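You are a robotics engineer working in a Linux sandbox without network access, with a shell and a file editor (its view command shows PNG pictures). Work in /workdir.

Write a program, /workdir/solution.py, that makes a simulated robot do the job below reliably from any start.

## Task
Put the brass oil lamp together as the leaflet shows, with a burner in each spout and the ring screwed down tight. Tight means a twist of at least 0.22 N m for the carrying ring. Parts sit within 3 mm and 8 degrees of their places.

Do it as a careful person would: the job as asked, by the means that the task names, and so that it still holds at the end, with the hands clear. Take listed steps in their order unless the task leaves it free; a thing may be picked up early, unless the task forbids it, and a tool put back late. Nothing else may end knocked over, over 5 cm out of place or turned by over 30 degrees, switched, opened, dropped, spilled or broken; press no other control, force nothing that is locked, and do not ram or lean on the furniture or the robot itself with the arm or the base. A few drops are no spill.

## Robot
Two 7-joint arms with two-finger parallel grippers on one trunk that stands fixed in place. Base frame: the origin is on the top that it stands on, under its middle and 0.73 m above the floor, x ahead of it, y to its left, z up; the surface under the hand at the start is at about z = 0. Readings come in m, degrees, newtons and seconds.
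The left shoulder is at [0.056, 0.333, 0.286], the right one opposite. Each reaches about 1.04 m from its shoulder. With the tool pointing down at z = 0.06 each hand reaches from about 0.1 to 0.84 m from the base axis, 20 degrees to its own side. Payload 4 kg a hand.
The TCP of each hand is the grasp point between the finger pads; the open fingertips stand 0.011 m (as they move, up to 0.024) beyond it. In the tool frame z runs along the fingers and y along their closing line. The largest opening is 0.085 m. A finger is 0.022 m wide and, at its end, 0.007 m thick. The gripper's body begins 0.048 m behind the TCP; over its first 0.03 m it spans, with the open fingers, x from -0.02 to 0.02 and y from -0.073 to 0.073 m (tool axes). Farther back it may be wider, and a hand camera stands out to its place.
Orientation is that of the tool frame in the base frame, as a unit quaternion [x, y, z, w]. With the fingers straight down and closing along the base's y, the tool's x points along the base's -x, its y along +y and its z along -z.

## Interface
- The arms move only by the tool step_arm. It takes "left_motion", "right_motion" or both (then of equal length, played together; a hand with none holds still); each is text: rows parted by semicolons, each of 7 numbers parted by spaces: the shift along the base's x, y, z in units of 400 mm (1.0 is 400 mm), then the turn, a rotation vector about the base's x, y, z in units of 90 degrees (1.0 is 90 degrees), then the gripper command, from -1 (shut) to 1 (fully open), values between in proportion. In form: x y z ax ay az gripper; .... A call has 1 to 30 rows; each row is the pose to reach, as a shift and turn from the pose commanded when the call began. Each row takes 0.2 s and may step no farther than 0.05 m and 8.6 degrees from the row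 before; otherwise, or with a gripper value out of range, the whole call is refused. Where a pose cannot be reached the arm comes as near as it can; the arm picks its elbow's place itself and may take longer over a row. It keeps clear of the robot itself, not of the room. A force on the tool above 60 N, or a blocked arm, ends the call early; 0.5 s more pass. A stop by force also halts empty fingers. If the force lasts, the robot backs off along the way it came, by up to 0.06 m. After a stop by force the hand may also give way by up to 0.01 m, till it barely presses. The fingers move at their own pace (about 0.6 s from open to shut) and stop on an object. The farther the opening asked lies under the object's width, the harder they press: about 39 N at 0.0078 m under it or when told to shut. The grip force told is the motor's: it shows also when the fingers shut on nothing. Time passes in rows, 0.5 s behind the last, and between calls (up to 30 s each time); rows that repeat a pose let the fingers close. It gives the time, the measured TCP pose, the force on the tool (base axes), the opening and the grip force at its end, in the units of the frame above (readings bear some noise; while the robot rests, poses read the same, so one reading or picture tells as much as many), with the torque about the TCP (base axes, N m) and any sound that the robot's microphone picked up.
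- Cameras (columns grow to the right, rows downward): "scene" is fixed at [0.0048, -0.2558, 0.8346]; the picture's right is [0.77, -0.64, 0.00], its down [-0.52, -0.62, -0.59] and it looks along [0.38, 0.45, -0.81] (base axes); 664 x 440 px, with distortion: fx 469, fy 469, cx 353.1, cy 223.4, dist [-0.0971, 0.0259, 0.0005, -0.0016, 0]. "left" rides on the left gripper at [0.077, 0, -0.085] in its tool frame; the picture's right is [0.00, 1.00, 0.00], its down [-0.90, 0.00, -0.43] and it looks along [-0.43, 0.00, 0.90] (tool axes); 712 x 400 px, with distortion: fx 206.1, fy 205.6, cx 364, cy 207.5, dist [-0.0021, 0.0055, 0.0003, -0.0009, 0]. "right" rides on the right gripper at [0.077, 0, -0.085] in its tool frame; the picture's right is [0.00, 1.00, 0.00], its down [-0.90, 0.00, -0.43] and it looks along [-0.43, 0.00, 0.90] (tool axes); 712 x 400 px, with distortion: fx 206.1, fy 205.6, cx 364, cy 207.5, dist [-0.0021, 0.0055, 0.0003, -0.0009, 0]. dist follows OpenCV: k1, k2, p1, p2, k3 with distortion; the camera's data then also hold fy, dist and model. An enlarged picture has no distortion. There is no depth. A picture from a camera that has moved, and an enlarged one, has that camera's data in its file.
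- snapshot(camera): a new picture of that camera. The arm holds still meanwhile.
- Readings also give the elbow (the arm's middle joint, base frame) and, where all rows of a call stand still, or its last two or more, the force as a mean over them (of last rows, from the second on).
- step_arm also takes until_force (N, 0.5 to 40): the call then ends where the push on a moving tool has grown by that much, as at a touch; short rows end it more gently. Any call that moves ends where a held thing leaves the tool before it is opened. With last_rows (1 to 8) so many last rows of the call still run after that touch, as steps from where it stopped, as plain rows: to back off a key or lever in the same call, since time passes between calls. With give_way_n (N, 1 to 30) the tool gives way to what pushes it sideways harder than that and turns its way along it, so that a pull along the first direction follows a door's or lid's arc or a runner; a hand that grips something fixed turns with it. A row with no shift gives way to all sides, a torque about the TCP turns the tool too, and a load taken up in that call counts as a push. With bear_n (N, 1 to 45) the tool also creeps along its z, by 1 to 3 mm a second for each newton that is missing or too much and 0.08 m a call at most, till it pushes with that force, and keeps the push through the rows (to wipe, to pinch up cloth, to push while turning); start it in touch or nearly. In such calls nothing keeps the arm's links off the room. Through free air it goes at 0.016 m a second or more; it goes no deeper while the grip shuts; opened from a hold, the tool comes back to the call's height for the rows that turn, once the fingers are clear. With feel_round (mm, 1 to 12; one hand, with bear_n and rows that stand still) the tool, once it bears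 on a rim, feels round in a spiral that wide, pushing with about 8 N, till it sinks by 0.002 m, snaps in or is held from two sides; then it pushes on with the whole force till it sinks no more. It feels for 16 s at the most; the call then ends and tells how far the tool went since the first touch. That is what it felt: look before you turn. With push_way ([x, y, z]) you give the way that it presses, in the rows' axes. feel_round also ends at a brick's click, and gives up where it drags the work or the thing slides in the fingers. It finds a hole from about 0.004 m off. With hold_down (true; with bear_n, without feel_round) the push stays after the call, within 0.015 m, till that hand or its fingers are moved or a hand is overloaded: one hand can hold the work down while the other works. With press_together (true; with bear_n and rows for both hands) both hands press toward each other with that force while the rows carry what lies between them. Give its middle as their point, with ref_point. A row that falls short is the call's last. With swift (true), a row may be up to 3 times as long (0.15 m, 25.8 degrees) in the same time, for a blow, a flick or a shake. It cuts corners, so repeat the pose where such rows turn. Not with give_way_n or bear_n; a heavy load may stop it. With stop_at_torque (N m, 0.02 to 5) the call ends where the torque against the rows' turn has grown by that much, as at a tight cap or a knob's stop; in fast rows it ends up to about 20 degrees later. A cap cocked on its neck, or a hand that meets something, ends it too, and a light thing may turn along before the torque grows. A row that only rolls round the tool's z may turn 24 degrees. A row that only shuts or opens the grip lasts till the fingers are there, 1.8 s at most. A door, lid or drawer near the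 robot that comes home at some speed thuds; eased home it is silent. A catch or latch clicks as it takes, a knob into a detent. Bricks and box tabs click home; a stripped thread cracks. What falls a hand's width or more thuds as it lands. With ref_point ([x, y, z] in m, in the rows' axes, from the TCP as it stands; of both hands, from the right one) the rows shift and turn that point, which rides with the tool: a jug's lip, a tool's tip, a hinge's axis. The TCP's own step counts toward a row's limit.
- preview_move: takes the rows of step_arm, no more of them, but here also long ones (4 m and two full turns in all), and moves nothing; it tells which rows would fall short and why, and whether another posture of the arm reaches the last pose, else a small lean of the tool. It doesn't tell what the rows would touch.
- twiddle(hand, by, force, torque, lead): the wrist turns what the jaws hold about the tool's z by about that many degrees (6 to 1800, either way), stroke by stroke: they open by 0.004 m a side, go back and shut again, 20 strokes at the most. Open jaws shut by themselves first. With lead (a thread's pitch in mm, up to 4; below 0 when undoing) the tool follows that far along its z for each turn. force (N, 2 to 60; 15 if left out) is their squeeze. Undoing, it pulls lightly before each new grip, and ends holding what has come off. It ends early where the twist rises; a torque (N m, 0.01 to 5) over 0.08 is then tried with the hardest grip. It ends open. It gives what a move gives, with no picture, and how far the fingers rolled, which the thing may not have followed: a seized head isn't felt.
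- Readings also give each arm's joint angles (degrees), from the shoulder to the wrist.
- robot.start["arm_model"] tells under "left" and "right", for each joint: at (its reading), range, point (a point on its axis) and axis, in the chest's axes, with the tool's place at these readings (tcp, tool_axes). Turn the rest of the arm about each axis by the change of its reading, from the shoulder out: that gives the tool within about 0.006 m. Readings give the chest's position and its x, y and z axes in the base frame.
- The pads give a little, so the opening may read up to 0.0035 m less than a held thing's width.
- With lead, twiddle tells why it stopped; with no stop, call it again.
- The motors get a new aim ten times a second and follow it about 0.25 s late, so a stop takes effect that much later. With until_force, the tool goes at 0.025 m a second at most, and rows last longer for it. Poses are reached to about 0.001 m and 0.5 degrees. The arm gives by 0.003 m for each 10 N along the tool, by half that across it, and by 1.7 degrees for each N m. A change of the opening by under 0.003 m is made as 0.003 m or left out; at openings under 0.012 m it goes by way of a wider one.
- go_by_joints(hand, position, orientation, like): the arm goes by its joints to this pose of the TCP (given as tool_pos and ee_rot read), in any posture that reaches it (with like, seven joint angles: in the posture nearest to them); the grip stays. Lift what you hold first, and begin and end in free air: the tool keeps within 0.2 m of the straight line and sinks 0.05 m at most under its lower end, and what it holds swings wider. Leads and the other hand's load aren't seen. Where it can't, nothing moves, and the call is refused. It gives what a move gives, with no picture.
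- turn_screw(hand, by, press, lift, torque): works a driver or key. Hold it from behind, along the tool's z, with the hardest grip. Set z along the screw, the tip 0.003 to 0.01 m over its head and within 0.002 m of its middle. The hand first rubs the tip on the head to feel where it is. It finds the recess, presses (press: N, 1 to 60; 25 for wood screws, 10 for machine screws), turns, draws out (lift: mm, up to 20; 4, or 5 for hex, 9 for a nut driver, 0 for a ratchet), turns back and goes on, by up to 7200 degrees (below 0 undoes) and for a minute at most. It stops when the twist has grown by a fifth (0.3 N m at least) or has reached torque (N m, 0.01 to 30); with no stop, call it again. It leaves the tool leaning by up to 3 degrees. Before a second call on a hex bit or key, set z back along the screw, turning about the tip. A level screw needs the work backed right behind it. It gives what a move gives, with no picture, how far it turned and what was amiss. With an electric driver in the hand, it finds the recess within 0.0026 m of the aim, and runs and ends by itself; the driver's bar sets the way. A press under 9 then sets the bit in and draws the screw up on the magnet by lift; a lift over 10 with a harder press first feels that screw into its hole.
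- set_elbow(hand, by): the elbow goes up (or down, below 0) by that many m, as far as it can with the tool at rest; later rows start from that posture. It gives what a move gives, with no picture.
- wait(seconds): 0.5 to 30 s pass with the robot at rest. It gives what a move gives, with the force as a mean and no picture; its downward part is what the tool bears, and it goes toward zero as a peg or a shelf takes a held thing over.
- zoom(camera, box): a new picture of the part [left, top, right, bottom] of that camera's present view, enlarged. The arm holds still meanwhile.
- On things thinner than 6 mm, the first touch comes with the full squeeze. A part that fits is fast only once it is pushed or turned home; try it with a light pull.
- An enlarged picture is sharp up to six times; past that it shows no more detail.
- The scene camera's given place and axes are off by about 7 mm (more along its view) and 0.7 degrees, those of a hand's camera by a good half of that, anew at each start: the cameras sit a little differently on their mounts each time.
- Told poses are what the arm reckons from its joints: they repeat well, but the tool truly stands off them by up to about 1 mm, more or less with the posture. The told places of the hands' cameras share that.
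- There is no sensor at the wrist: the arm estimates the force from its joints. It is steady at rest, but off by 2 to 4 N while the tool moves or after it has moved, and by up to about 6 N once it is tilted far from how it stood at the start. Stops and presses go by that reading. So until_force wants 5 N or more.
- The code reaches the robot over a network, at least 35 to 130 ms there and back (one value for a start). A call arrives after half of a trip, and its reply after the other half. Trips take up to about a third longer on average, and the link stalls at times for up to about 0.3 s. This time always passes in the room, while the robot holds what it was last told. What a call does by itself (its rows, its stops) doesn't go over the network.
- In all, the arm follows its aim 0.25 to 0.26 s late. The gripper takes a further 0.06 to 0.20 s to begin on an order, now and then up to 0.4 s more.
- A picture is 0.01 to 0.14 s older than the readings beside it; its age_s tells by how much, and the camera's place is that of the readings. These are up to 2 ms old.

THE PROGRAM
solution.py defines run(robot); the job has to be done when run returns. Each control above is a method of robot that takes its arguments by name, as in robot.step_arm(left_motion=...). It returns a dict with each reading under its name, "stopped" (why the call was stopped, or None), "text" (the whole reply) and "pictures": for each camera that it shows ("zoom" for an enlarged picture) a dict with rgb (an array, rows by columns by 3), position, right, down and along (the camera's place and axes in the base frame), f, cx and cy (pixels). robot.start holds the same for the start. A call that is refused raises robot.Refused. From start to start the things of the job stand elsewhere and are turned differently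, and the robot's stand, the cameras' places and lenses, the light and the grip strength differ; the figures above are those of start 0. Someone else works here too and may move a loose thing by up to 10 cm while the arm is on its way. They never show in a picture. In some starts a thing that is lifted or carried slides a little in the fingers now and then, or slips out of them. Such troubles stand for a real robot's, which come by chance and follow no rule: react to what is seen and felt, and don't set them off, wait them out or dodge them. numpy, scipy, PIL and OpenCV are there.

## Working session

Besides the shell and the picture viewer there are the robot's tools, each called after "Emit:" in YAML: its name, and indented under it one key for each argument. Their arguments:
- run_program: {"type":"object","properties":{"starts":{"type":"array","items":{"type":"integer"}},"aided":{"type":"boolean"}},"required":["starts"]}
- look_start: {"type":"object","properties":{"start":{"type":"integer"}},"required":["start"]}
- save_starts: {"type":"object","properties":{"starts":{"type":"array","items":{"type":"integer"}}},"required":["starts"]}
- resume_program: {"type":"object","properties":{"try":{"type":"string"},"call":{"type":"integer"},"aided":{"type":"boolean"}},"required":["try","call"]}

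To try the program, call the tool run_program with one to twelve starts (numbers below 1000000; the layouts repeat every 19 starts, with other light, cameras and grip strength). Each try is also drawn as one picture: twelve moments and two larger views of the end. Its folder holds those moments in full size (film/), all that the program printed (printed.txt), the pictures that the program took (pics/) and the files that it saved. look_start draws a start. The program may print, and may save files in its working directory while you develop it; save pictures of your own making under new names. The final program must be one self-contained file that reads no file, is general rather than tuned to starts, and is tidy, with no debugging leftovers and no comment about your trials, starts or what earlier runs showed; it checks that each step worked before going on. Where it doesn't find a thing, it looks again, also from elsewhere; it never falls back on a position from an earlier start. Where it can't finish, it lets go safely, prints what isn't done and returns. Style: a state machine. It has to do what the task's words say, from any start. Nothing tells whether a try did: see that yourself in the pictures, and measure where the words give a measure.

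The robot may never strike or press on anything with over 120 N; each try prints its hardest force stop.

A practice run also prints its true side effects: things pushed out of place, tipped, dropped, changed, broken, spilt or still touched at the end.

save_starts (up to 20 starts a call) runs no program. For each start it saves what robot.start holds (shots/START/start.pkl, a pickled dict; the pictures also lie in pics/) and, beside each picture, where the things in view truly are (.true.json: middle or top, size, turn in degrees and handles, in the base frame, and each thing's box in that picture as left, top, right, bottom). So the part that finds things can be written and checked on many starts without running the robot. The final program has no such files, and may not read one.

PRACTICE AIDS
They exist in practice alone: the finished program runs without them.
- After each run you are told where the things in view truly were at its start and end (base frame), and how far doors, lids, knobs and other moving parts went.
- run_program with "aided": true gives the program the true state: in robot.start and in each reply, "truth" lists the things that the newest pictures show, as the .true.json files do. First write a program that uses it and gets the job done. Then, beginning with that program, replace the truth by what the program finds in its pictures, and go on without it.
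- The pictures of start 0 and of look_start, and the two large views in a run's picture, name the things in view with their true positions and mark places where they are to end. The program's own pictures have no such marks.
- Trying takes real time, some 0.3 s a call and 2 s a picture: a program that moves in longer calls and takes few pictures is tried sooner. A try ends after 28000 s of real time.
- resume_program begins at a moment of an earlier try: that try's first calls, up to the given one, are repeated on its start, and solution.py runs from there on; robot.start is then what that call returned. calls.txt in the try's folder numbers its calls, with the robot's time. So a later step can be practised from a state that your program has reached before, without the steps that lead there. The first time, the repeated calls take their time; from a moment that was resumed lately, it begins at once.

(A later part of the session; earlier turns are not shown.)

```bash
cd /workdir && cat src/m4_arms.py
```

```text
# ---------------------------------------------------------------- the robot's reach and shape

UPPER_ARM, FOREARM, WRIST = 0.4208, 0.3143, 0.3095
SHOULDERS = {"left": np.array([0.06, 0.333, 0.286]), "right": np.array([0.06, -0.333, 0.286])}
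JOINT_SIGNS = {"left": np.array([-1, 1, 1, 1, 1, 1, 1]), "right": np.array([1, 1, -1, 1, -1, 1, -1])}
JOINT_LIMITS = np.array([175, 126, 175, 145, 175, 117, 175])
SWIVELS = np.arange(-50, 51, 10) + 0.01
FLANGE = np.diag([-1.0, -1.0, 1.0])
LENS = pose((0.077, 0, -0.085), [[0, -0.9018, -0.4321], [1, 0, 0], [0, -0.4321, 0.9018]])
PICTURE_SIZE, PICTURE_CENTRE, PICTURE_FOCUS = np.array([712, 400]), np.array([364, 207]), 206
WIDEST = 0.085
HIGH = 0.42
SETTLE = 3
LONG_STEP, CARRY_STEP, ROW_TURN = 0.047, 0.028, 8.2
FELL_SHORT = "out of reach"


class Trouble(Exception):
    """A step did not work out; the job has to look again and try anew."""


class NoRoute(Trouble):
    """There is no free way to a pose."""


class Dropped(Trouble):
    """The hand has lost what it held."""


def pointing(heading, lean=0.0, roll=0.0):
    """Tool that points down, leaning towards the heading; with no roll its camera trails behind."""
    return turn("z", heading) @ turn("y", 180 - lean) @ turn("z", roll)


def linkage(hand, joints):
    """For each row of joint angles: the tool's pose, the joints' places, and how the tool moves with each joint."""
    angles = (np.radians(joints) * JOINT_SIGNS[hand]).T[..., None]
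    x, y, z = np.broadcast_to(np.eye(3)[:, None], (3, len(joints), 3))
    place, hinges, places = np.broadcast_to(SHOULDERS[hand], x.shape), [], []
    for k, (cos, sin) in enumerate(zip(np.cos(angles), np.sin(angles))):
        hinges.append((y if k % 2 else z) * JOINT_SIGNS[hand][k])
        places.append(place)
        if k % 2:
            z, x = cos * z + sin * x, cos * x - sin * z
            place = place + (UPPER_ARM, FOREARM, WRIST)[k // 2] * z
        else:
            x, y = cos * x + sin * y, cos * y - sin * x
    tools, hinges, places = np.tile(np.eye(4), (len(joints), 1, 1)), np.stack(hinges, 1), np.stack(places, 1)
    tools[:, :3] = np.stack([-x, -y, z, place], -1)
    return tools, places, np.concatenate([np.cross(hinges, place[:, None] - places), hinges], -1)


def track(hand, joints, paths):
    """Joint angles along each path, which the arm follows by the least motion of its joints; nan where it falls short."""
    joints, trail = np.broadcast_to(joints, (len(paths), 7)), []
    for aims in np.swapaxes(paths, 0, 1):
        for _ in range(2):
            tools, _, slopes = linkage(hand, joints)
            miss = np.c_[(aims - tools)[:, :3, 3], np.cross(tools[:, :3, :3], aims[:, :3, :3], axis=1).sum(2) / 2]
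            step = slopes @ np.linalg.solve(np.swapaxes(slopes, 1, 2) @ slopes + 1e-4 * np.eye(6), miss[..., None])
            joints = np.clip(joints + np.degrees(step[..., 0]), -JOINT_LIMITS, JOINT_LIMITS)
        trail.append(np.where(np.abs(miss).max(1, keepdims=True) < 0.02, joints, np.nan))
    return np.stack(trail, 1)


def spare_travel(joints):
    return np.minimum((JOINT_LIMITS - np.abs(joints)).min(-1), joints[..., 3] - 12)


def awkwardness(joints):
    """Cost of a posture: the elbow off to one side, the shoulder twisted, a joint near its end, the wrist straight."""
    aside, spare = np.sin(np.radians(joints[..., 1:3])).prod(-1), spare_travel(joints)
    strain = ((aside / 0.55) ** 2 + 3 * ramp(np.abs(joints[..., [0, 2]]).max(-1), 75, 150)
              + 4 * ramp(spare, 25, 5) ** 2 + ramp(np.abs(joints[..., 5]), 25, 0))
    return np.where(spare > 4, strain, np.inf)


def ball_joint(axes, flip):
    return (np.arctan2(axes[..., 1, 2] * flip, axes[..., 0, 2] * flip), np.arccos(np.clip(axes[..., 2, 2], -1, 1)) * flip,
            np.arctan2(axes[..., 2, 1] * flip, -axes[..., 2, 0] * flip))


def postures(hand, tools):
    """Joint angles for each tool pose, over elbow swivels and both wrist flips, and how awkward each is."""
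    span = (tools[:, :3, 3] - WRIST * tools[:, :3, 2] - SHOULDERS[hand])[:, None]
    length = np.linalg.norm(span, axis=-1, keepdims=True)
    way = span / length
    raised = unit(UP - way[..., 2:] * way)
    ahead = np.clip((UPPER_ARM ** 2 - FOREARM ** 2 + length ** 2) / (2 * length), 0, UPPER_ARM - 1e-6)
    swivel = np.radians(SWIVELS)[:, None]
    elbow = ahead * way + np.sqrt(UPPER_ARM ** 2 - ahead ** 2) * (np.cos(swivel) * raised + np.sin(swivel) * np.cross(way, raised))
    hinge = unit(np.cross(elbow, span))
    upper, lower = (np.stack([np.cross(hinge, z), hinge, z], -1) for z in (unit(elbow), unit(span - elbow)))
    shoulder = ball_joint(upper, np.where(upper[..., 2, 0] <= 0, 1, -1))
    bend = np.arccos(np.clip((upper[..., 2] * lower[..., 2]).sum(-1), -1, 1))
    wrist = np.swapaxes(lower, -1, -2) @ tools[:, None, :3, :3] @ FLANGE
    joints = np.concatenate([np.stack([*shoulder, bend, *ball_joint(wrist, flip)], -1) for flip in (1, -1)], 1)
    joints = np.degrees(joints) * JOINT_SIGNS[hand]
    return joints, awkwardness(joints) + np.tile(SWIVELS / 100, 2) ** 2


def strain_along(hand, tools):
    """Awkwardness of holding one kind of posture through the poses along the last axis of tools."""
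    joints, strain = postures(hand, tools.reshape(-1, 4, 4))
    joints, strain = joints.reshape(*tools.shape[:-2], -1, 7), strain.reshape(*tools.shape[:-2], -1)
    wraps = (np.abs(np.diff(joints[..., 4:], axis=-3)) > 120).any(-1).any(-2)
    return np.where(wraps, np.inf, strain.max(-2))


def filled(x, y, z, radius):
    """Balls (middle and radius) that fill a box."""
    lines = [np.linspace(low + radius, high - radius, int(np.ceil((high - low) / radius / 1.8 - 0.12)))
             if high - low > 2 * radius else [(low + high) / 2] for low, high in (x, y, z)]
    return np.stack(np.meshgrid(*lines, radius), -1).reshape(-1, 4)


def strung(start, end, half, radius):
    """Balls that fill a link of the gripper between two points (y, z), half wide along x."""
    count = int(np.linalg.norm(np.subtract(end, start)) / radius / 1.2) + 2
    return np.concatenate([filled((-half, half), (y, y), (z, z), radius) for y, z in np.linspace(start, end, count)])


def fingertip(width):
    """How far the fingers reach beyond the TCP at this opening."""
    return np.sqrt(0.057 ** 2 - (width / 2 - 0.0052) ** 2) - 0.0321


@cache
def gripper_balls(width):
    half, tip = width / 2 / MM, fingertip(width) / MM
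    pivot, knuckle = np.array([half + 8, tip - 44]), np.array([57 + half / 8, -64 - half * 0.56])
    finger = np.concatenate([
        filled((-11, 11), (half, half + 6.5), (tip - 37, tip), 3.25),
        [(x, half + y, tip - 1, 1) for x in (-10, -5, 0, 5, 10) for y in (1, 5.5)],
        filled((-11, 11), (half + 6.5, half + 13.5), (tip - 39, tip - 7), 3.5),
        strung((13, -76), pivot, 20, 7), strung(pivot, pivot + (17, -5), 14, 7), strung(pivot + (17, -5), knuckle, 14, 8)])
    body = [filled((-20, 20), (-24, 24), (-80, -48), 8), filled((-30, 30), (-50, 50), (-104, -74), 13),
            filled((-56, -30), (-17, 17), (-122, -82), 12), filled((68, 98), (-15, 15), (-116, -84), 12),
            filled((30, 80), (-13, 13), (-134, -102), 13), filled((25, 80), (-47, 47), (-180, -136), 17),
            filled((0, 0), (0, 0), (-200, -80), 41), filled((0, 0), (0, 0), (-365, -130), 52)]
    return np.concatenate([finger, finger * (1, -1, 1, 1), *body]) * MM


def balls_of(body):
    """The body's surface as balls of no size, in the frame that its pose is given in."""
    return np.insert(carry(body.pose, body.model.sparse), 3, 0, axis=1)


def clearance(tools, balls, bodies, far=0.03):
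    """For each tool pose, how far the balls stay from the table and the bodies (up to far)."""
    points = balls[:, :3] @ np.swapaxes(tools[:, :3, :3], 1, 2) + tools[:, None, :3, 3]
    radii = np.broadcast_to(balls[:, 3], points.shape[:2])
    gaps = np.minimum(points[..., 2] - radii, far)
    box = np.array([points.min((0, 1)), points.max((0, 1))]) + np.array([[-1], [1]]) * (far + balls[:, 3].max())
    for body in bodies:
        if np.linalg.norm(body.middle - body.middle.clip(*box)) > body.model.radius:
            continue
        near = np.nonzero(np.square(points - body.middle).sum(-1) < np.square(body.model.radius + far + radii))
        if len(near[0]):
            gaps[near] = np.minimum(gaps[near], body.distance(points[near]) - radii[near])
    return gaps.min(1)


def between(start, goal, count):
    """So many poses on the straight way to the goal, without the start."""
    shares = np.linspace(0, 1, count + 1)[1:, None]
    whole = Rotation.from_matrix(goal[:3, :3] @ start[:3, :3].T).as_rotvec()
    tools = np.tile(start, (count, 1, 1))
    tools[:, :3, :3] = Rotation.from_rotvec(shares * whole).as_matrix() @ start[:3, :3]
    tools[:, :3, 3] += shares * (goal - start)[:3, 3]
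    return tools


def line(start, goal, step):
    """The same, at most a step or a row's turn apart."""
    length, angle = apart(start, goal)
    return between(start, goal, int(max(length / step, angle / ROW_TURN)) + 1)


def through(corners, stretch, spacing):
    """The stretches (line or between) from each corner to the next."""
    return np.concatenate([stretch(a, b, spacing) for a, b in zip(corners, corners[1:])])


def paced(tools, step):
    """Picks from closely spaced poses as few as the limits for one row allow."""
    rows, last = [], tools[0]
    for before, tool in zip(tools, tools[1:]):
        length, angle = apart(last, tool)
        if length > step or angle > ROW_TURN:
            rows.append(before)
            last = before
    return rows + [tools[-1]]


def righted(tool, level):
    """The pose raised to that level, leaning less and less."""
    upright = Rotation.from_matrix(least_turn(tool[:3, 2], -UP)).as_rotvec()
    return np.array([pose((*tool[:2, 3], level), Rotation.from_rotvec(share * upright).as_matrix() @ tool[:3, :3])
                     for share in np.linspace(0, 1, 5)])


def lifted(hand, tool, level):
    """The pose raised to that level; it leans less where the arm would strain otherwise."""
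    tools = righted(tool, level)
    strain = strain_along(hand, np.stack(np.broadcast_arrays(tools, tool), 1)).min(1)
    return tools[np.argmin(np.minimum(strain, 30) + np.arange(5) / 2)]


def crossings(hand, first, last, count=100):
    """Ways between two poses, straight or bowed outwards: rolling either way round, or as the wrist's joints turn."""
    leans = [Rotation.from_matrix(least_turn(-UP, end[:3, 2])) for end in (first, last)]
    yaws = [yaw_of(lean.inv().as_matrix() @ end[:3, :3]) for lean, end in zip(leans, (first, last))]
    leaning, roll = np.linspace(leans[0].as_rotvec(), leans[1].as_rotvec(), count), (yaws[1] - yaws[0]) % 360
    midway = np.sin(np.linspace(0, np.pi, count))[:, None]
    turnings = [Rotation.from_rotvec(leaning * (1 - droop * midway)).as_matrix()
                @ (turns("z", yaws[0] + np.linspace(0, by, count)) @ pointing(180))[:, :3, :3]
                for by in (roll, roll - 360) for droop in (0, 0.8)]
    leaving, arriving = postures(hand, np.array([first, last]))[0][:, len(SWIVELS) // 2::len(SWIVELS)]
    turnings += [linkage(hand, np.linspace(a, b, count))[0][:, :3, :3] for a in leaving for b in arriving]
    ways = np.tile(np.eye(4), (2, len(turnings), count, 1, 1))
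    ways[..., :3, :3], ways[..., :3, 3] = turnings, np.linspace(first[:3, 3], last[:3, 3], count)
    ways[1, ..., :3, 3] += midway * (0.1, 0, 0)
    return ways.reshape(-1, count, 4, 4)


@dataclass
class Route:
    """Rows up and across, rows down to the goal, and how awkward the arm's posture is from there on."""
    across: list
    down: list
    strain: float


class Router:
    """Plans one arm's way, with what it holds, past everything that is known."""

    def __init__(self, arm):
        self.hand, self.joints, self.start = arm.hand, arm.reading("joint angles"), arm.tool
        self.balls, self.bodies, self.things = arm.balls(), arm.obstacles(), arm.cell.things()
        self.shunned = arm.cell.round_the_lamp()
        self.step = CARRY_STEP if arm.held else LONG_STEP

    def least_gap(self, end):
        return clearance(end[None], self.balls, self.bodies, 6 * MM)[0] - 1.5 * MM

    def is_free(self, corners):
        """Whether the way through the corners comes no nearer to anything than it begins."""
        return clearance(through(corners, line, 8 * MM), self.balls, self.bodies).min() > self.least_gap(corners[0])

    def way_up(self, end):
        """The nearest pose at, behind or beside the end from which the way up is free; None if there is none."""
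        ways = [-end[:3, 2], *turns("z", range(0, 360, 45))[:, :3, 0]]
        vias = [end] + [shifted(end, way * length) for length in (0.02, 0.045, 0.08) for way in ways]
        return next((via for via in vias if self.is_free([end, via, pose((*via[:2, 3], max(via[2, 3], HIGH)), via[:3, :3])])), None)

    def judge(self, joints, paths, working):
        """For each path: the joints' travel, the strain on the way and over its last poses, and the joint angles."""
        trails = track(self.hand, joints, paths)
        steps = np.abs(np.diff(trails, axis=1)).max(2)
        risks = 6 * ramp(steps.max(1), 10, 30) + 9 * ramp(spare_travel(trails[:, 20:]).min(1), 10, 0)
        strains = np.where(np.isnan(risks), np.inf, risks + awkwardness(trails[:, -working:]).max(1))
        return np.nansum(steps, axis=1) / 150, strains, trails

    def keeps_clear(self, across, trail, least):
        """Whether the tool on its way across, and the forearm all the way, keep their distance."""
        away = np.linalg.norm(across[:, None, :3, 3] - across[[0, -1], :3, 3], axis=2).min(1)
        joints = linkage(self.hand, trail[20::4])[1]
        forearm = np.insert(np.linspace(joints[:, 3], joints[:, 5], 7).reshape(-1, 3), 3, 0.05, axis=1)
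        return (clearance(np.eye(4)[None], forearm, self.things)[0] > 0
                and (clearance(across, self.balls, self.bodies) > np.minimum(least + 0.3 * away, 0.025)).all()
                and clearance(across, self.balls, self.shunned).min() > -0.01)

    def by_rows(self, goal, via, onward):
        """The best route that comes down to the goal by way of via, as low as is safe; None if there is none."""
        out = self.way_up(self.start)
        shut_in, out = out is None, self.start if out is None else out
        lowest = max(out[2, 3], via[2, 3])
        legs = [([self.start] * 3, [goal] * 3)] + [
            ([self.start, out, lifted(self.hand, out, level)], [lifted(self.hand, via, level), via, goal])
            for level in np.arange(lowest, max(lowest, HIGH) + 0.03, 0.04)]
        options = [(up, across, down) for up, down in legs
                   if clearance(np.array([up[-1], down[0]]), self.balls, self.shunned).min() > 0
                   for across in crossings(self.hand, up[-1], down[0])]
        if not options:
            return None
        work = through([goal, goal, *onward], between, 4)
        paths = np.array([np.concatenate([through(up, between, 10), across, through(down, between, 10), work])
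                          for up, across, down in options])
        efforts, strains, trails = self.judge(self.joints, paths, len(work))
        costs = efforts + strains + 8 * paths[:, 70, 2, 3] + 3 * np.linalg.norm(np.diff(paths[..., :3, 3], axis=1), axis=2).sum(1)
        least = min(self.least_gap(self.start), self.least_gap(goal))
        for k in np.argsort(costs)[:np.isfinite(costs).sum()]:
            up, across, down = options[k]
            if self.keeps_clear(across[::3], trails[k], least) and (shut_in or self.is_free(up)) and self.is_free(down[::-1]):
                self.expected = trails[k, -len(work)]
                rows = paced(np.concatenate([up[1:2], line(up[1], up[2], 8 * MM), across]), self.step)
                aside = [] if up[1] is self.start else [*line(self.start, out, 0.02), out]
                return Route(aside + rows, self.descent(*down), strains[k])
        return None

    def descent(self, top, via, goal):
        rows = list(line(top, via, min(self.step, 0.04))) if top[2, 3] > via[2, 3] + 5 * MM else []
        return rows if via is goal else [*rows, via, *line(via, goal, 0.02)]

    def from_above(self, goal, via, onward):
        """A pose high above the goal, the posture there that leads down best, and the strain that this leads to."""
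        top, work = lifted(self.hand, via, max(via[2, 3], HIGH)), through([goal, goal, *onward], between, 4)
        (joints,), (strains,) = postures(self.hand, top[None])
        path = np.concatenate([through([top, via, goal], between, 20), work])
        efforts, ends, _ = self.judge(joints, np.broadcast_to(path, (len(joints), *path.shape)), len(work))
        costs = efforts + ends + 0.3 * strains + np.abs(joints - self.joints).max(1) / 300
        return top, joints[costs.argmin()], ends[costs.argmin()]


class Hand:
    """The gripper and what it holds, as they block the view of the hand's own camera."""

    def __init__(self, tool, width):
        balls = gripper_balls(width)
        balls = balls[balls[:, 2] > -0.07]
        self.middles, self.radii = carry(tool, balls[:, :3]), balls[:, 3] + 1.3 * MM

    def hides(self, points, eye):
        sight, middles = points - eye, self.middles - eye
        length = np.linalg.norm(sight, axis=1, keepdims=True)
        along = sight / length @ middles.T
        return ((np.square(middles).sum(1) - along ** 2 < self.radii ** 2) & (along < length + self.radii)).any(1)


class Arm:
    """One arm with its gripper and camera."""

    def __init__(self, cell, hand):
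        self.cell, self.hand = cell, hand
        self.side = 1 if hand == "left" else -1
        self.opening = WIDEST
        self.held, self.held_width = None, 0.0
        self.mount, self.cast, self.calibrated = np.eye(4), None, False
        self.bias = np.zeros(3)

    def reading(self, name):
        return np.array(self.cell.readings[f"{self.hand}_{name}"])

    @property
    def tool(self):
        return pose(self.reading("tool_pos") + self.bias, Rotation.from_quat(self.reading("ee_rot")).as_matrix())

    @property
    def width(self):
        return float(self.reading("width"))

    @property
    def load(self):
        """The held part where it is now."""
        return Body(self.held.model, self.tool @ self.held.pose)

    def balls(self):
        own = gripper_balls(self.width)
        return own if self.held is None else np.concatenate([own, balls_of(self.held)])

    def limbs(self):
        tool = self.tool
        joints = [SHOULDERS[self.hand], self.reading("elbow"), carry(tool, -WRIST * UP), tool[:3, 3]]
        return [Body(LIMB, pose(a, least_turn(UP, b - a))) for a, b in zip(joints, joints[1:])]

    def obstacles(self):
        return self.cell.obstacles() + [limb for arm in self.cell.arms.values() if arm is not self for limb in arm.limbs()]

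    def follow(self, tools, **guards):
        """Plays the poses as rows; tells why they ended early, if they did."""
        grip = 2 * self.opening / WIDEST - 1
        for first in range(0, len(tools), 30):
            start, part = self.tool, tools[first:first + 30]
            rows = [[*(tool - start)[:3, 3] / 0.4,
                     *Rotation.from_matrix(tool[:3, :3] @ start[:3, :3].T).as_rotvec(degrees=True) / 90, grip]
                    for tool in part]
            text = "; ".join(" ".join(f"{value:.5f}" for value in row) for row in rows)
            stopped = self.cell.call("step_arm", **{f"{self.hand}_motion": text}, **guards)["stopped"]
            if stopped: log("   stopped:", "touch" if "as much as was asked" in stopped else stopped, self.tool[:3, 3] * 1e3, self.reading("contact_force"), self.width)
            if self.held is not None and ("left the tool" in (stopped or "") or self.width < 0.5 * self.held_width - 2 * MM):
                self.held = None
                raise Dropped(f"a part slipped out of the {self.hand} hand")
            length, angle = apart(self.tool, part[-1])
            if stopped or angle > 3 or (length > 4 * MM and "bear_n" not in guards):
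                return stopped or FELL_SHORT
        return None

    def slide(self, goal, step=0.02, **guards):
        return self.follow(line(self.tool, goal, step), **guards)

    def move(self, goal, step=0.02):
        """Goes straight through free air and comes to rest."""
        stopped = self.follow([*line(self.tool, goal, step), *[goal] * SETTLE])
        if stopped:
            raise Trouble(f"the {self.hand} arm did not arrive: {stopped}")

    def home_in(self, goal):
        """Like move, and again while that leaves it off to one side."""
        for _ in range(3):
            self.move(goal, 0.01)
            if np.linalg.norm((self.tool - goal)[:2, 3]) < 0.3 * MM:
                break

    def back_out(self, distance):
        start = self.tool
        self.follow([start @ pose((0, 0, -distance * share)) for share in (0.05, 0.13, 0.27, 0.47, 0.7, 0.9, 1, 1, 1, 1)])

    @property
    def wrist(self):
        """The last joint's angle about the tool's z."""
        return self.reading("joint angles")[6] * JOINT_SIGNS[self.hand][6]

    def set_opening(self, opening):
        self.opening = float(np.clip(opening, 0, WIDEST))
        self.follow([self.tool] * 2)

    def rise(self, level=HIGH):
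        """Goes up to that level, round whatever hangs over the hand."""
        for upright in (False, True):
            start, router = self.tool, Router(self)
            if start[2, 3] < level - 0.01:
                via = router.way_up(start)
                via = start if via is None else via
                top = righted(via, level)[-1] if upright else lifted(self.hand, via, level)
                self.follow([*line(start, via, 0.02), *line(via, top, router.step)])

    def jump(self, goal, like):
        """Goes by the joints, high above everything, into the given posture."""
        self.rise()
        log("  jump", self.hand, self.reading("joint angles"), like)
        if self.tool[2, 3] > HIGH - 0.05:
            with suppress(self.cell.robot.Refused):
                self.cell.call("go_by_joints", hand=self.hand, position=goal[:3, 3].tolist(), like=like.tolist(),
                               orientation=Rotation.from_matrix(goal[:3, :3]).as_quat().tolist())

    def route_to(self, goal, onward, afresh):
        """Plans the way.  Where rows alone lead to a bad posture, or with afresh, the arm takes a better one first."""
        router = Router(self)
        via = router.way_up(goal)
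        if via is None:
            raise NoRoute(f"no free way down for the {self.hand} arm")
        route = None if afresh else router.by_rows(goal, via, onward)
        excess = (route.strain if route else np.inf) - (5 if self.held else 0.8 if len(onward) else 2)
        if excess > 0:
            top, like, strain = router.from_above(goal, via, onward)
            if strain < excess and router.is_free([goal, via, top]):
                self.jump(top, like)
                router = Router(self)
                route = router.by_rows(goal, via, onward)
        if route is None:
            raise NoRoute(f"no free route for the {self.hand} arm")
        self.expected = router.expected
        return route

    def travel(self, goal, onward=()):
        """Goes to the goal, in a posture that suits the poses that come after it, and looks before it goes down."""
        for afresh in (False, True):
            route = self.route_to(goal, onward, afresh)
            stopped = self.follow(route.across + ([] if route.down else [goal] * SETTLE))
            if route.down and not stopped:
                self.cell.check_surroundings(self, goal)
                stopped = self.follow(route.down + [goal] * SETTLE)
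            log("  travel", self.hand, len(route.across), len(route.down), "%.1f" % route.strain, self.reading("joint angles").round(), "miss %.0f" % np.abs(self.expected - self.reading("joint angles")).max(), stopped)
            if stopped != FELL_SHORT:
                break
        if stopped:
            raise Trouble(f"the {self.hand} arm did not arrive: {stopped}")

    def travel_to_any(self, goals, costs):
        """Goes to the cheapest and easiest of these poses that is free."""
        joints, strain = postures(self.hand, goals)
        costs = costs + (strain + np.abs(joints - self.reading("joint angles"))[..., 3:].sum(-1) / 80).min(1)
        balls, obstacles = self.balls(), self.obstacles()
        for k in np.argsort(costs)[:np.isfinite(costs).sum()]:
            if clearance(goals[k][None], balls, obstacles)[0] > 0.02:
                with suppress(NoRoute):
                    return self.travel(goals[k])
        raise NoRoute(f"no free pose for the {self.hand} arm")

    def _zoom(self, box):
        return self.cell.call("zoom", camera=self.hand, box=[int(side) for side in box])["pictures"]["zoom"]

    def _view(self, picture, doubt):
        record(self, picture)
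        self.cast = self.cast or table_hue(picture["rgb"])
        view = View(picture, self.mount, self.cast, doubt)
        view.tool, view.blockers = self.tool, [Hand(self.tool, self.width)] + ([self.load] if self.held else [])
        return view

    def learn_bias(self, views):
        """Finds the constant by which the tool's readings differ from where its camera says it is."""
        slopes = np.concatenate([np.c_[np.eye(3), view.tool[:3, :3]] for view in views])
        misses = np.concatenate([(view.told - view.tool @ LENS)[:3, 3] for view in views])
        self.bias = self.bias + np.linalg.lstsq(slopes, misses, rcond=0.05)[0][:3]

    def share_seen(self, tool, points):
        """How many of the points the camera would see with the tool at that pose."""
        camera = tool @ LENS
        local = carry(inverse(camera), points)
        seen = (np.abs(local[:, :2]) * PICTURE_FOCUS < local[:, 2:] * 0.4 * PICTURE_SIZE).all(1)
        for blocker in (Hand(tool, self.width), Body(self.held.model, tool @ self.held.pose), *self.cell.lamp()):
            if seen.any():
                seen[seen] = ~blocker.hides(points[seen], camera[:3, 3])
        return seen.mean()

    def look(self, point, radius, doubt=0.2 * MM):
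        """Enlarged picture of what lies within the radius of the point."""
        local = carry(inverse(self.tool @ LENS @ self.mount), point)
        depth = max(local[2], 0.02)
        half = np.clip(PICTURE_FOCUS * radius * np.linalg.norm(local) / depth ** 2, 30, 198) * np.array([1.78, 1])
        middle = np.clip(PICTURE_CENTRE + PICTURE_FOCUS * local[:2] / depth, half, PICTURE_SIZE - half)
        return self._view(self._zoom([*middle - half, *middle + half]), doubt)

    def glance(self):
        """The camera's whole picture."""
        return self._view(self._zoom([0, 0, *PICTURE_SIZE]), 2 * MM)

    def panorama(self):
        """What the camera sees ahead of the fingers, enlarged nearly three times."""
        tiles = [self._zoom((left, top, left + 242, top + 136)) for left in (125, 361) for top in (0, 130)]
        whole = dict(tiles[0], rgb=np.zeros((776, 1400, 3), np.uint8))
        for tile in tiles:
            ratio = whole["f"] / tile["f"]
            warp = np.array([[ratio, 0, whole["cx"] - ratio * tile["cx"]], [0, ratio, whole["cy"] - ratio * tile["cy"]]])
            cv2.warpAffine(tile["rgb"], warp, (1400, 776), whole["rgb"], cv2.INTER_LINEAR, cv2.BORDER_TRANSPARENT)
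        return self._view(whole, 1.2 * MM)

    def look_anew(self, body, earlier=()):
        """Close view of the body, from another direction than the earlier views."""
        distance = 0.16 + 1.3 * body.model.radius
        sights = unit(np.array([(side, -0.3, 1) for side in (-0.42, 0, 0.42)]))
        goals = np.array([pose(body.middle) @ pointing(heading, lean, roll) @ pose(-carry(LENS, sight * distance))
                          for heading in range(0, 360, 30) for lean, roll in ((0, 0), (25, 0), (25, 180), (45, 0))
                          for sight in sights])
        eyes, points = (goals @ LENS)[:, :3, 3], carry(body.pose, body.model.sparse)
        hidden = [np.any([other.hides(eyes, point) for other in self.cell.obstacles(body)], axis=0)
                  for point in points[::1 + len(points) // 12]]
        alike = sum(ramp(unit(eyes - body.middle) @ unit(view.eye - body.middle), 0.75, 0.99) for view in earlier)
        self.travel_to_any(goals, 2 * ramp(-goals[:, 2, 2], 0.9, 0.7) + 7 * alike + 15 * np.mean(hidden, axis=0))
        return self.look(body.middle, body.model.radius + 0.012, 0.4 * MM)
```

```bash
cd /workdir && cat src/m5_grips.py src/m6_cell.py
```

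```text
# ---------------------------------------------------------------- choosing a grip

PLAY = 7 * MM
RELEASE = 5 * MM
STAND_OFF = 0.07
LIFT = 0.035


@dataclass
class Hold:
    """A stretch of a part that the pads can squeeze (mm): its ends, the closing direction and the width.

    With straight, the fingers have to come along the part's axis.
    """
    start: tuple
    end: tuple
    across: tuple
    width: float
    cost: float = 0.0
    straight: bool = False

    def grips(self, tilt, flip, depth, side):
        """Tool poses in the part's frame, with the stretch's middle that deep between the pads and that far aside."""
        across = unit(np.array(self.across, float))
        down = np.array([1.0, 0.0, 0.0]) if across[2] else -UP
        frame = pose(np.add(self.start, self.end) * MM / 2, np.c_[np.cross(across, down), across, down])
        grips = frame @ turns("y", tilt) @ turns("z", 180 * flip)
        grips[:, :3, 3] += side[:, None] * grips[:, :3, 0] + (depth[:, None] - fingertip(self.width * MM)) * grips[:, :3, 2]
        return grips

    def covered(self, grips):
        """Share of the stretch that lies well between the pads."""
        points = (np.linspace(self.start, self.end, 9) * MM - grips[:, None, :3, 3]) @ grips[:, :3, :3]
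        depth = fingertip(self.width * MM) - points[..., 2]
        return ramp(np.minimum(np.minimum(depth, 0.037 - depth), 0.011 - np.abs(points[..., 0])), 0, 4 * MM).mean(1)


HOLDS = {
    FONT: [Hold((0, 0, 14), (0, 0, 31), (1, 1, 0), 52)],
    BURNER: [Hold((0, 0, 15), (0, 0, 26), (0, 1, 0), 16), Hold((0, 0, 17), (0, 0, 17), (0, 0, 1), 34, 3)],
    DOME: [Hold((0, 0, 20), (0, 0, 33), (0, 1, 0), 24), Hold((-6, 0, 20), (6, 0, 20), (0, 0, 1), 40, 3)],
    SHADE: [Hold((0, 0, 4), (0, 0, 24), (0, 1, 0), 26), Hold((63.6, 0, 27), (63.6, 0, 43), (1, 0, 0), 2, 2),
            Hold((0, -8, 12), (0, 8, 12), (0, 0, 1), 24, 3)],
    RING: [Hold((0, -4, 42), (0, 4, 42), (1, 0, 0), 43), Hold((0, -4, 31.5), (0, 4, 31.5), (0, 0, 1), 63, 3),
           Hold((0, 0, 6), (0, 0, 19), (1, 0, 0), 19, 3), Hold((0, 0, 46), (0, 0, 63), (0, 1, 0), 8, 3)],
}
SCREW_HOLD = Hold((0, 0, 46), (0, 0, 63), (0, 1, 0), 8, straight=True)


def spins(angles, folds):
    """Turns about z by the nearest angles at which a thing with so many folds repeats."""
    return turns("z", np.round(angles * folds / 360) * 360 / folds if folds else angles)


@dataclass
class Seat:
    """Where a part is to go.  entry: how far above that it first meets its guide.

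    folds: at how many turns about the vertical it may sit (0: at any).
    """
    pose: np.ndarray
    entry: float = 0.0
    folds: int = 0

    def spun(self, angles):
        return pose(self.pose[:3, 3]) @ spins(angles, self.folds) @ pose(axes=self.pose[:3, :3])


@dataclass
class Plan:
    """How to move a part: by which hand and hold, the tool's pose on the part, and the part's pose at its seat."""
    cost: float
    hand: str
    hold: Hold
    grip: np.ndarray
    seat: Seat

    @property
    def pinch(self):
        """Where the pads bear on the part, in its frame."""
        return np.add(self.hold.start, self.hold.end) * MM / 2


def wary_balls(width, rough):
    """The gripper, swollen the more the farther from its tips.  With rough, only its outermost corners."""
    width = min(width, WIDEST)
    balls = gripper_balls(width).copy()
    balls[:, 3] += 0.05 * (fingertip(width) - balls[:, 2])
    if not rough:
        return balls
    ways = unit(np.array([(x, y, z) for x in (-1, 1) for y in (-1, 1) for z in (-1, 0.5, 1.2, 5)]))
    tips = (balls[:, 3] < 2 * MM) & (np.abs(balls[:, 0]) > 9 * MM)
    return balls[np.union1d((ways @ balls[:, :3].T + balls[:, 3]).argmax(1), np.flatnonzero(tips))]


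def gap(tools, width, bodies, rough=False):
    """How near the gripper comes to anything at this opening."""
    return clearance(tools, wary_balls(width, rough), bodies, 6 * MM)


def gap_at_seat(tools, width, entry, bodies):
    """The same on the way down to a seat and, opened, on the way back."""
    return np.min([gap(tools @ pose((0, 0, -back)), width + 2 * RELEASE, bodies) for back in (0, 0.025, 0.06)]
                  + [gap(pose(UP * rise) @ tools, width, bodies) for rise in np.arange(0, entry + 0.03, 0.022)], axis=0)


def gap_cost(gaps):
    return 5 * ramp(gaps, 4.5 * MM, 0) ** 2 + 30 * np.sqrt(np.maximum(1 - gaps / MM, 0))


class GripSearch:
    """Random search for a grip by one hold that suits both the part's present place and its seat.

    A candidate is a row of tilt, flip, depth, side, the spin at the part and the spin at the seat.
    """

    def __init__(self, part, hold, seat, others, hand_costs):
        self.part, self.hold, self.seat, self.hand_costs = part, hold, seat, hand_costs
        self.others = [body for body in others if body is not part]

    def poses(self, rows):
        """The grips before and after their spin, and the part at its seat."""
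        bare = self.hold.grips(*rows[:, :4].T)
        return bare, spins(rows[:, 4], self.part.model.folds) @ bare, self.seat.spun(rows[:, 5])

    def gaps(self, picks, places, rough):
        """How near the gripper comes to anything, at the part and at the seat."""
        width = self.hold.width * MM
        at_part = [gap(picks, width + 2 * PLAY, self.others, rough), gap(picks, width, self.others, rough),
                   gap(picks, width + 2 * RELEASE, [self.part], rough)]
        if rough:
            return np.array([np.min(at_part, axis=0), gap(places, width, self.others, rough)])
        at_part += [gap(picks @ pose((0, 0, -back)), width + 2 * PLAY, [*self.others, self.part]) for back in (0.025, 0.06)]
        at_part += [gap(pose(UP * rise) @ picks, width, self.others) for rise in (LIFT / 2, LIFT)]
        return np.array([np.min(at_part, axis=0), gap_at_seat(places, width, self.seat.entry, self.others)])

    def costs(self, rows, rough):
        """Cost of each candidate for each hand."""
        bare, grips, seats = self.poses(rows)
        ends = np.array([self.part.pose @ grips, seats @ grips])
        leans, covered = np.degrees(np.arccos(np.clip(-ends[:, :, 2, 2], -1, 1))), self.hold.covered(bare)
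        gaps = self.gaps(*ends, rough)
        costs = (self.hold.cost + 12 * (1 - covered) ** 2 + 60 * ramp(covered, 0.4, 0) + (rows[:, 3] / 0.011) ** 2
                 + 1.5 * ramp(-ends[1, :, 2, 0], 0.3, 0.9) + (np.square(leans / 60) + 30 * ramp(leans, 86, 110)).sum(0)
                 + gap_cost(gaps).sum(0))
        if rough:
            return costs[None]
        return np.array([costs + self.hand_costs[hand] + np.minimum(strain_along(hand, ends[:, :, None]).min(-1), 30).sum(0)
                         + 8 * ramp(-np.sign(SHOULDERS[hand][1]) * ends[:, :, 1, 3], 0.1, 0.35).sum(0) for hand in HANDS])

    def evolve(self, rows, keeps, rough, rng):
        """Keeps the best of several kinds and varies them, a few times over; gives rows and costs, the best first."""
        steps = [0, 0, 3 * MM, 0, 25, 50] if self.hold.straight else [10, 0, 3 * MM, 3 * MM, 25, 50]
        costs = self.costs(rows, rough).min(0)
        for keep, spread in zip(keeps, np.geomspace(1, 0.3, len(keeps))):
            kinds = np.c_[rows[:, 0] // 45, rows[:, 1], rows[:, 4:] % 360 // 90]
            order = varied_best(-costs, kinds, 4)[:keep]
            young = np.repeat(rows[order], 6, axis=0)
            young += rng.normal(size=young.shape) * (rng.random(young.shape) < 0.5) * spread * steps
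            rows, costs = np.concatenate([rows[order], young]), np.r_[costs[order], self.costs(young, rough).min(0)]
        order = varied_best(-costs, np.c_[rows[:, 1], rows[:, [0, 4, 5]] % 360 // (15, 45, 45)], 4)
        return rows[order], costs[order]

    def best(self, limit, rng):
        """The best plan, if it costs less than the limit."""
        rows = rng.uniform([-180, 0, 0, -0.01, 0, 0], [180, 2, 0.02, 0.01, 360, 360], (4000, 6))
        rows[:, 1] //= 1
        rows[:, [0, 3]] *= not self.hold.straight
        rows, costs = self.evolve(rows, (200, 200, 200, 200, 200), True, rng)
        if costs[0] > limit + 3:
            return None
        rows, costs = self.evolve(rows[:200], (24, 18, 12, 8, 5), False, rng)
        _, (grip,), (seat,) = self.poses(rows[:1])
        hand = HANDS[self.costs(rows[:1], False).argmin()]
        log("   grip", self.part.model.name, self.hold.width, "cost %.1f" % costs[0], hand, "gap", self.gaps((self.part.pose @ grip)[None], (seat @ grip)[None], False).ravel() * 1e3, np.round(rows[0] * [1, 1, 1e3, 1e3, 1, 1]), "cover %.2f" % self.hold.covered(self.poses(rows[:1])[0])[0])
        return Plan(costs[0], hand, self.hold, grip, Seat(seat, self.seat.entry, self.seat.folds)) if costs[0] < limit else None


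def plan_move(part, holds, seats, others, hand_costs, limit, rng):
    """A cheap way to bring the part to one of the seats, or None if all cost more than the limit."""
    best = None
    for hold in holds:
        for seat in seats:
            if best is None or best.cost > hold.cost + 9:
                best = GripSearch(part, hold, seat, others, hand_costs).best(best.cost if best else limit, rng) or best
    return best


def ranked_seats(arm, seats, others, wrist=None):
    """The seats, each at a few spins that suit the part as it is held, with their costs; the best first.

    wrist: the angle that the last joint should be near.
    """
    options = []
    for rank, seat in enumerate(seats):
        angles = np.arange(0, 360, 360 / (seat.folds or 48))
        poses = seat.spun(angles)
        tools = poses @ inverse(arm.held.pose)
        strain = strain_along(arm.hand, np.stack([pose(UP * (seat.entry + 0.03)) @ tools, tools], 1))
        joints = postures(arm.hand, tools)[0]
        if wrist is not None:
            strain = strain + np.abs(joints[..., 6] * JOINT_SIGNS[arm.hand][6] - wrist) / 15
        costs = (strain + np.abs(joints - arm.reading("joint angles"))[..., 3:].sum(-1) / 120).min(1) + 0.4 * rank
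        costs += gap_cost(gap_at_seat(tools, max(arm.held_width, 0), seat.entry, others) + MM)
        options += [(Seat(poses[k], seat.entry, seat.folds), costs[k]) for k in varied_best(-costs, angles[:, None] // 45, 30)[:3]]
    return sorted(options, key=lambda option: option[1])


# ---------------------------------------------------------------- the work place

LEAFLET_ORDER = [FONT, BURNER, BURNER, BURNER, BURNER, DOME, SHADE, RING]
SEARCH_ORDER = [FONT, SHADE, DOME, RING, BURNER]
STATIONS = np.array([(0.33, 0.33), (0.39, 0.11)])
SIGHTING = leeway((3, 3, 1.5), (0.5, 0.5, 5))
SWIVEL = leeway((0.3, 0.3, 0.05), (0.3, 0.3, 5))
SEAT_SLACK = leeway((1, 1, 1), (0.3, 0.3, 8))


class Cell:
    """The robot, and all that is known to stand on the table."""

    def __init__(self, robot):
        self.robot, self.readings = robot, dict(robot.start)
        self.arms = {hand: Arm(self, hand) for hand in HANDS}
        self.active = None
        self.rng = np.random.default_rng(0)
        self.surveys = 0
        self.furniture = []
        self.foot = None
        self.mounted = []
        self.loose = []
        self.doubted = []

    def call(self, name, **arguments):
        self.readings.update(getattr(self.robot, name)(**arguments))
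        return self.readings

    def lamp(self):
        return [self.foot, *self.mounted] if self.foot else []

    def on_lamp(self, model):
        return [body for body in self.mounted if body.model is model]

    def unmounted(self):
        return [model for k, model in enumerate(LEAFLET_ORDER) if LEAFLET_ORDER[:k].count(model) >= len(self.on_lamp(model))]

    def in_line(self, shade, degrees):
        return abs((yaw_of(shade.pose) - yaw_of(self.mounted[0].pose) + 45) % 90 - 45) < degrees

    def height_over_seat(self, part):
        return (part.pose - self.foot.pose)[2, 3] - STACK[part.model][0]

    def things(self, *without):
        return [body for body in (*self.furniture, *self.lamp(), *self.loose) if body not in without]

    def obstacles(self, *without):
        return [MAST, *PEDESTALS, *([] if self.furniture else [ANYTHING]), *self.things(*without)]

    def round_the_lamp(self):
        """The room where the lamp might stand if someone has pushed it."""
        top = 0.276 if self.on_lamp(RING) else 0.236 if self.on_lamp(SHADE) else 0.226
        return [Body(ROOM, pose((*self.foot.pose[:2, 3], top)))] if self.foot else []

    def seats(self, model):
        """The free places on the lamp for such a part."""
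        height, entry = STACK[model]
        if model is BURNER:
            spouts = [self.mounted[0].pose @ quarter @ pose((SPOUT_REACH, 0, height)) for quarter in QUARTERS]
            return [Seat(spout, entry) for spout in spouts
                    if all(apart(spout, burner.pose)[0] > 0.02 for burner in self.on_lamp(BURNER))]
        axes = self.mounted[0].pose[:3, :3] if model is SHADE else None
        return [Seat(pose(self.foot.pose[:3, 3] + UP * height, axes), entry, 4 if model is SHADE else 0)]

    def free_spots(self, part):
        """Places on the bare table with room around them, the handiest first."""
        spots = np.array([(x, y, 0.01) for x in np.arange(0.16, 0.5, 0.02) for y in np.arange(-0.56, 0.57, 0.02)])
        room = np.min([body.distance(spots) for body in self.obstacles(part)], axis=0) - part.model.radius
        reach = np.min([np.abs(np.linalg.norm((spots - shoulder)[:, :2], axis=1) - 0.37) for shoulder in SHOULDERS.values()], axis=0)
        scores = np.minimum(room, 0.06) - 0.3 * reach - 0.03 * np.linalg.norm(spots - part.middle, axis=1)
        order = varied_best(scores, (spots / 0.15).round(), 0.03)
        return [spots[k] * (1, 1, 0) for k in order if room[k] > 0.015][:4]

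    def table_seats(self, part, tilt):
        """Free places on the table for the part, with its axis tilted by so many degrees."""
        resting = Body(part.model, turn("y", tilt) @ turn("z", np.degrees(np.arctan2(part.pose[2, 1], -part.pose[2, 0]))))
        under = np.r_[resting.middle[:2], resting.lowest]
        return [Seat(shifted(resting.pose, spot - under)) for spot in self.free_spots(part)]

    # ---- sharing the table between the arms

    def park(self, arm):
        arm.travel(shifted(pointing(180 + 45 * arm.side), (0.3, 0.62 * arm.side, 0.38)))

    def park_both(self):
        for arm in self.arms.values():
            arm.rise(0.38)
        for arm in sorted(self.arms.values(), key=lambda arm: -abs(arm.tool[1, 3])):
            self.park(arm)
        self.active = None

    def use(self, hand):
        """One arm works at a time; the other waits beside the table."""
        arm = self.arms[hand]
        if self.active not in (None, arm):
            self.park(self.active)
        self.active = arm
        return arm

    def use_for(self, body):
        """The arm on the body's side; in the middle, the one that is at work."""
        side = body.middle[1] + (0.07 * self.active.side if self.active else 0)
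        return self.use("left" if side > 0 else "right")

    # ---- keeping track of things

    def check_surroundings(self, arm, goal):
        """Before a hand goes down: the lamp must still be in place, and so must the parts that the hand will be among."""
        low = clearance(goal[None], arm.balls(), [], 1)[0] < 0.1
        near = [body for body in self.loose if low and np.linalg.norm((body.middle - goal[:3, 3])[:2]) < 0.2]
        glance = arm.glance()
        for body in self.lamp()[:2] + near:
            others = self.obstacles(body)
            if body not in self.doubted and brass_share([glance], body, others) < 0.55:
                share = brass_share([arm.look(body.middle, body.model.radius + 0.03)], body, others, 4 * MM)
                log("   doubt", body.model.name, "%.2f" % share)
                if share < 0.45:
                    self.doubted.append(body)
                    raise Trouble(f"the {body.model.name} has been moved")

    def refit(self, body, views, slack, frame=None):
        """How the body has to be moved to match the views, of which the last is new."""
        others = self.things(body)
        seen, agrees = fit_pose(views[-1:], body, 3 * MM, np.minimum(slack, leeway(2, 3)), others, frame)
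        if agrees < LOST:
            log("   lost", body.model.name, agrees)
            raise Trouble(f"the {body.model.name} is not where it was")
        new, both = fit_pose(views, seen, 2 * MM, slack, others, frame)
        log("   refit", body.model.name, "%.2f %.2f" % (agrees, both), (new.middle - body.middle) * 1e3, "%.1f deg" % apart(new.pose, body.pose)[1])
        return new.pose @ inverse(body.pose)

    def follow_part(self, part, views):
        change = self.refit(part, views, LOOSE)
        if not part.model.folds:
            axes = least_turn(part.pose[:3, 2], change[:3, :3] @ part.pose[:3, 2])
            change = pose(carry(change, part.middle), axes) @ pose(-part.middle)
        part.pose = change @ part.pose

    def follow_lamp(self, body, views, spot, slack=SIGHTING):
        """Shifts and turns the lamp so that this body of it matches the views best at the spot; gives that change."""
        change = self.refit(body, views, slack, pose(spot))
        change = pose(carry(change, spot)) @ turn("z", yaw_of(change) * bool(body.model.folds)) @ pose(-spot)
        log("      lamp", (carry(change, spot) - spot) * 1e3, "%.1f deg" % yaw_of(change))
        for moved in self.lamp():
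            moved.pose = change @ moved.pose
        return change

    def close_views(self, arm, body, count, earlier=()):
        views = list(earlier)
        for _ in range(count):
            views.append(arm.look_anew(body, views))
        return views

    def inspect(self, part):
        """Measures a loose part closely from several sides, and gives the views."""
        arm, views = self.use_for(part), []
        others = self.things(part)
        for count, enough in ((2, SURE), (1, FAIR)):
            views = self.close_views(arm, part, count, views)
            fits = [fit_pose(views, part, 4 * MM, others=others)]
            if fits[0][1] < SURE:
                brass = [body for body in others if body.model.stuff == "brass"]
                fits.append(best_match(part.model, Evidence(views, "brass", brass), others, self.rng, around(part, 0.05)))
            body, agrees = max(fits, key=lambda fit: fit[1])
            log("inspect", part.model.name, [round(f[1], 2) for f in fits], body and (body.middle * 1e3), body and round(tilt_of(body.pose), 1))
            if agrees > 0.45:
                part.pose = body.pose
            if agrees > enough:
                return views
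        self.loose.remove(part)
        raise Trouble(f"the {part.model.name} is not where it was")

    def calibrate(self, arm):
        """Looks at the foot from all round, which tells how the hand's camera sits."""
        views = self.close_views(arm, self.foot, 6)
        for view in views:
            view.doubt = 0.2 * MM
        foot, agrees = fit_pose(views, self.foot, 12 * MM, ON_TABLE, self.mounted, sway=leeway(6, 0.5))
        log("calibrate", arm.hand, fmt(views[0].mount), foot.pose[:3, 3] * 1e3, agrees)
        if agrees < SURE:
            raise Trouble("the foot is not where it was")
        arm.mount, arm.calibrated, self.foot.pose = views[0].mount, True, foot.pose
        arm.learn_bias(views)
        log("bias", arm.bias * 1e3)

    def find_foot(self, views):
        if self.foot:
            foot, agrees = fit_pose(views, self.foot, 3 * MM, others=self.mounted)
            if agrees > FAIR:
                return
        foot = find(FOOT, views, [], self.rng)
        if foot is None:
            raise Trouble("the foot is not to be seen")
        for body in self.mounted:
            body.pose = shifted(body.pose, (foot.pose - self.foot.pose)[:3, 3])
        self.foot = foot

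    def find_furniture(self, views):
        if self.furniture and all(fit_pose(views, body, 3 * MM, others=self.things(body))[1] > 0.5 for body in self.furniture):
            return
        found = []
        for model in (LEAFLET, BURNER_BOARD, PEGGED_BOARD):
            body = find(model, views, found + (self.lamp() if model is LEAFLET else []), self.rng)
            if body is None:
                raise Trouble(f"the {model.name} is not to be seen")
            found.append(body)
        facing = [board.pose @ turn("z", 0 if board.pose[:3, 0] @ found[0].pose[:3, 0] > 0 else 180) for board in found[1:]]
        facing.sort(key=lambda frame: frame[:3, 3] @ found[0].pose[:3, 1])
        self.furniture = [found[0], Body(BURNER_BOARD, facing[0]), Body(PEGGED_BOARD, facing[1])]

    def find_loose(self, views):
        """Keeps the loose parts that are still in place and searches for the rest."""
        fits = [fit_pose(views, body, 2 * MM, leeway(2, 3), self.things(body)) for body in self.loose]
        self.loose = [body for body, (_, agrees) in zip(self.loose, fits) if agrees > 0.7]
        held = [arm.held for arm in self.arms.values() if arm.held]
        for model in SEARCH_ORDER:
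            for _ in range(self.unmounted().count(model) - sum(body.model is model for body in self.loose + held)):
                body = find(model, views, [self.furniture[0], *self.lamp(), *self.loose], self.rng)
                log("found", model.name, body and (body.middle * 1e3), body and round(tilt_of(body.pose)))
                self.loose += [body] if body else []

    def read_lamp(self, arm):
        """Sees which parts sit on the foot, in the leaflet's order."""
        before, views = self.mounted, self.close_views(arm, self.foot, 3)
        self.follow_lamp(self.foot, views, self.foot.middle)
        self.mounted = []
        for model in dict.fromkeys(LEAFLET_ORDER):
            known = [body for body in before if body.model is model]
            for seat in self.seats(model):
                others = self.lamp() + [body for body in before if body.model is not model and body.model in self.unmounted()]
                spins = np.arange(0, 360 / model.folds, 12) if model.folds else [0]
                rises = (0, 4 * MM) if model is RING else [0]
                guesses = [Body(model, shifted(seat.pose, UP * rise) @ turn("z", spin)) for rise in rises for spin in spins]
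                body, agrees = best_fit(views, (known if model.folds else []) + guesses, 4 * MM, SEAT_SLACK, others, enough=0.75)
                log("   on lamp?", model.name, "%.2f %.2f" % (agrees, brass_share(views, body, others)), body.pose[:3, 3] * 1e3, "%.0f" % yaw_of(body.pose))
                if np.nanmean([agrees, brass_share(views, body, others)]) > 0.65:
                    self.mounted.append(body)
            if model is not BURNER and not self.on_lamp(model):
                break
        for shade in self.on_lamp(SHADE):
            if not self.on_lamp(RING) and not self.in_line(shade, 4):
                self.mounted.remove(shade)
                self.loose.append(shade)

    def survey(self, lamp_changed):
        """Looks over the whole table with both hands, each time from somewhat other places."""
        stations = STATIONS + self.rng.uniform(-1, 1, STATIONS.shape) * min(0.03 * self.surveys, 0.07)
        self.surveys += 1
        views = []
        for arm in sorted(self.arms.values(), key=lambda arm: arm is not self.active):
            self.use(arm.hand).rise()
            own = []
            for x, y in stations:
                arm.travel(shifted(pointing(180), (x, y * arm.side, HIGH)))
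                own.append(arm.panorama())
            views += own
            self.find_foot(views)
            if not arm.calibrated:
                self.calibrate(arm)
                for view in own:
                    view.remount(arm.mount)
        self.find_furniture(views)
        if lamp_changed:
            self.read_lamp(self.active)
        self.find_loose(views)
```

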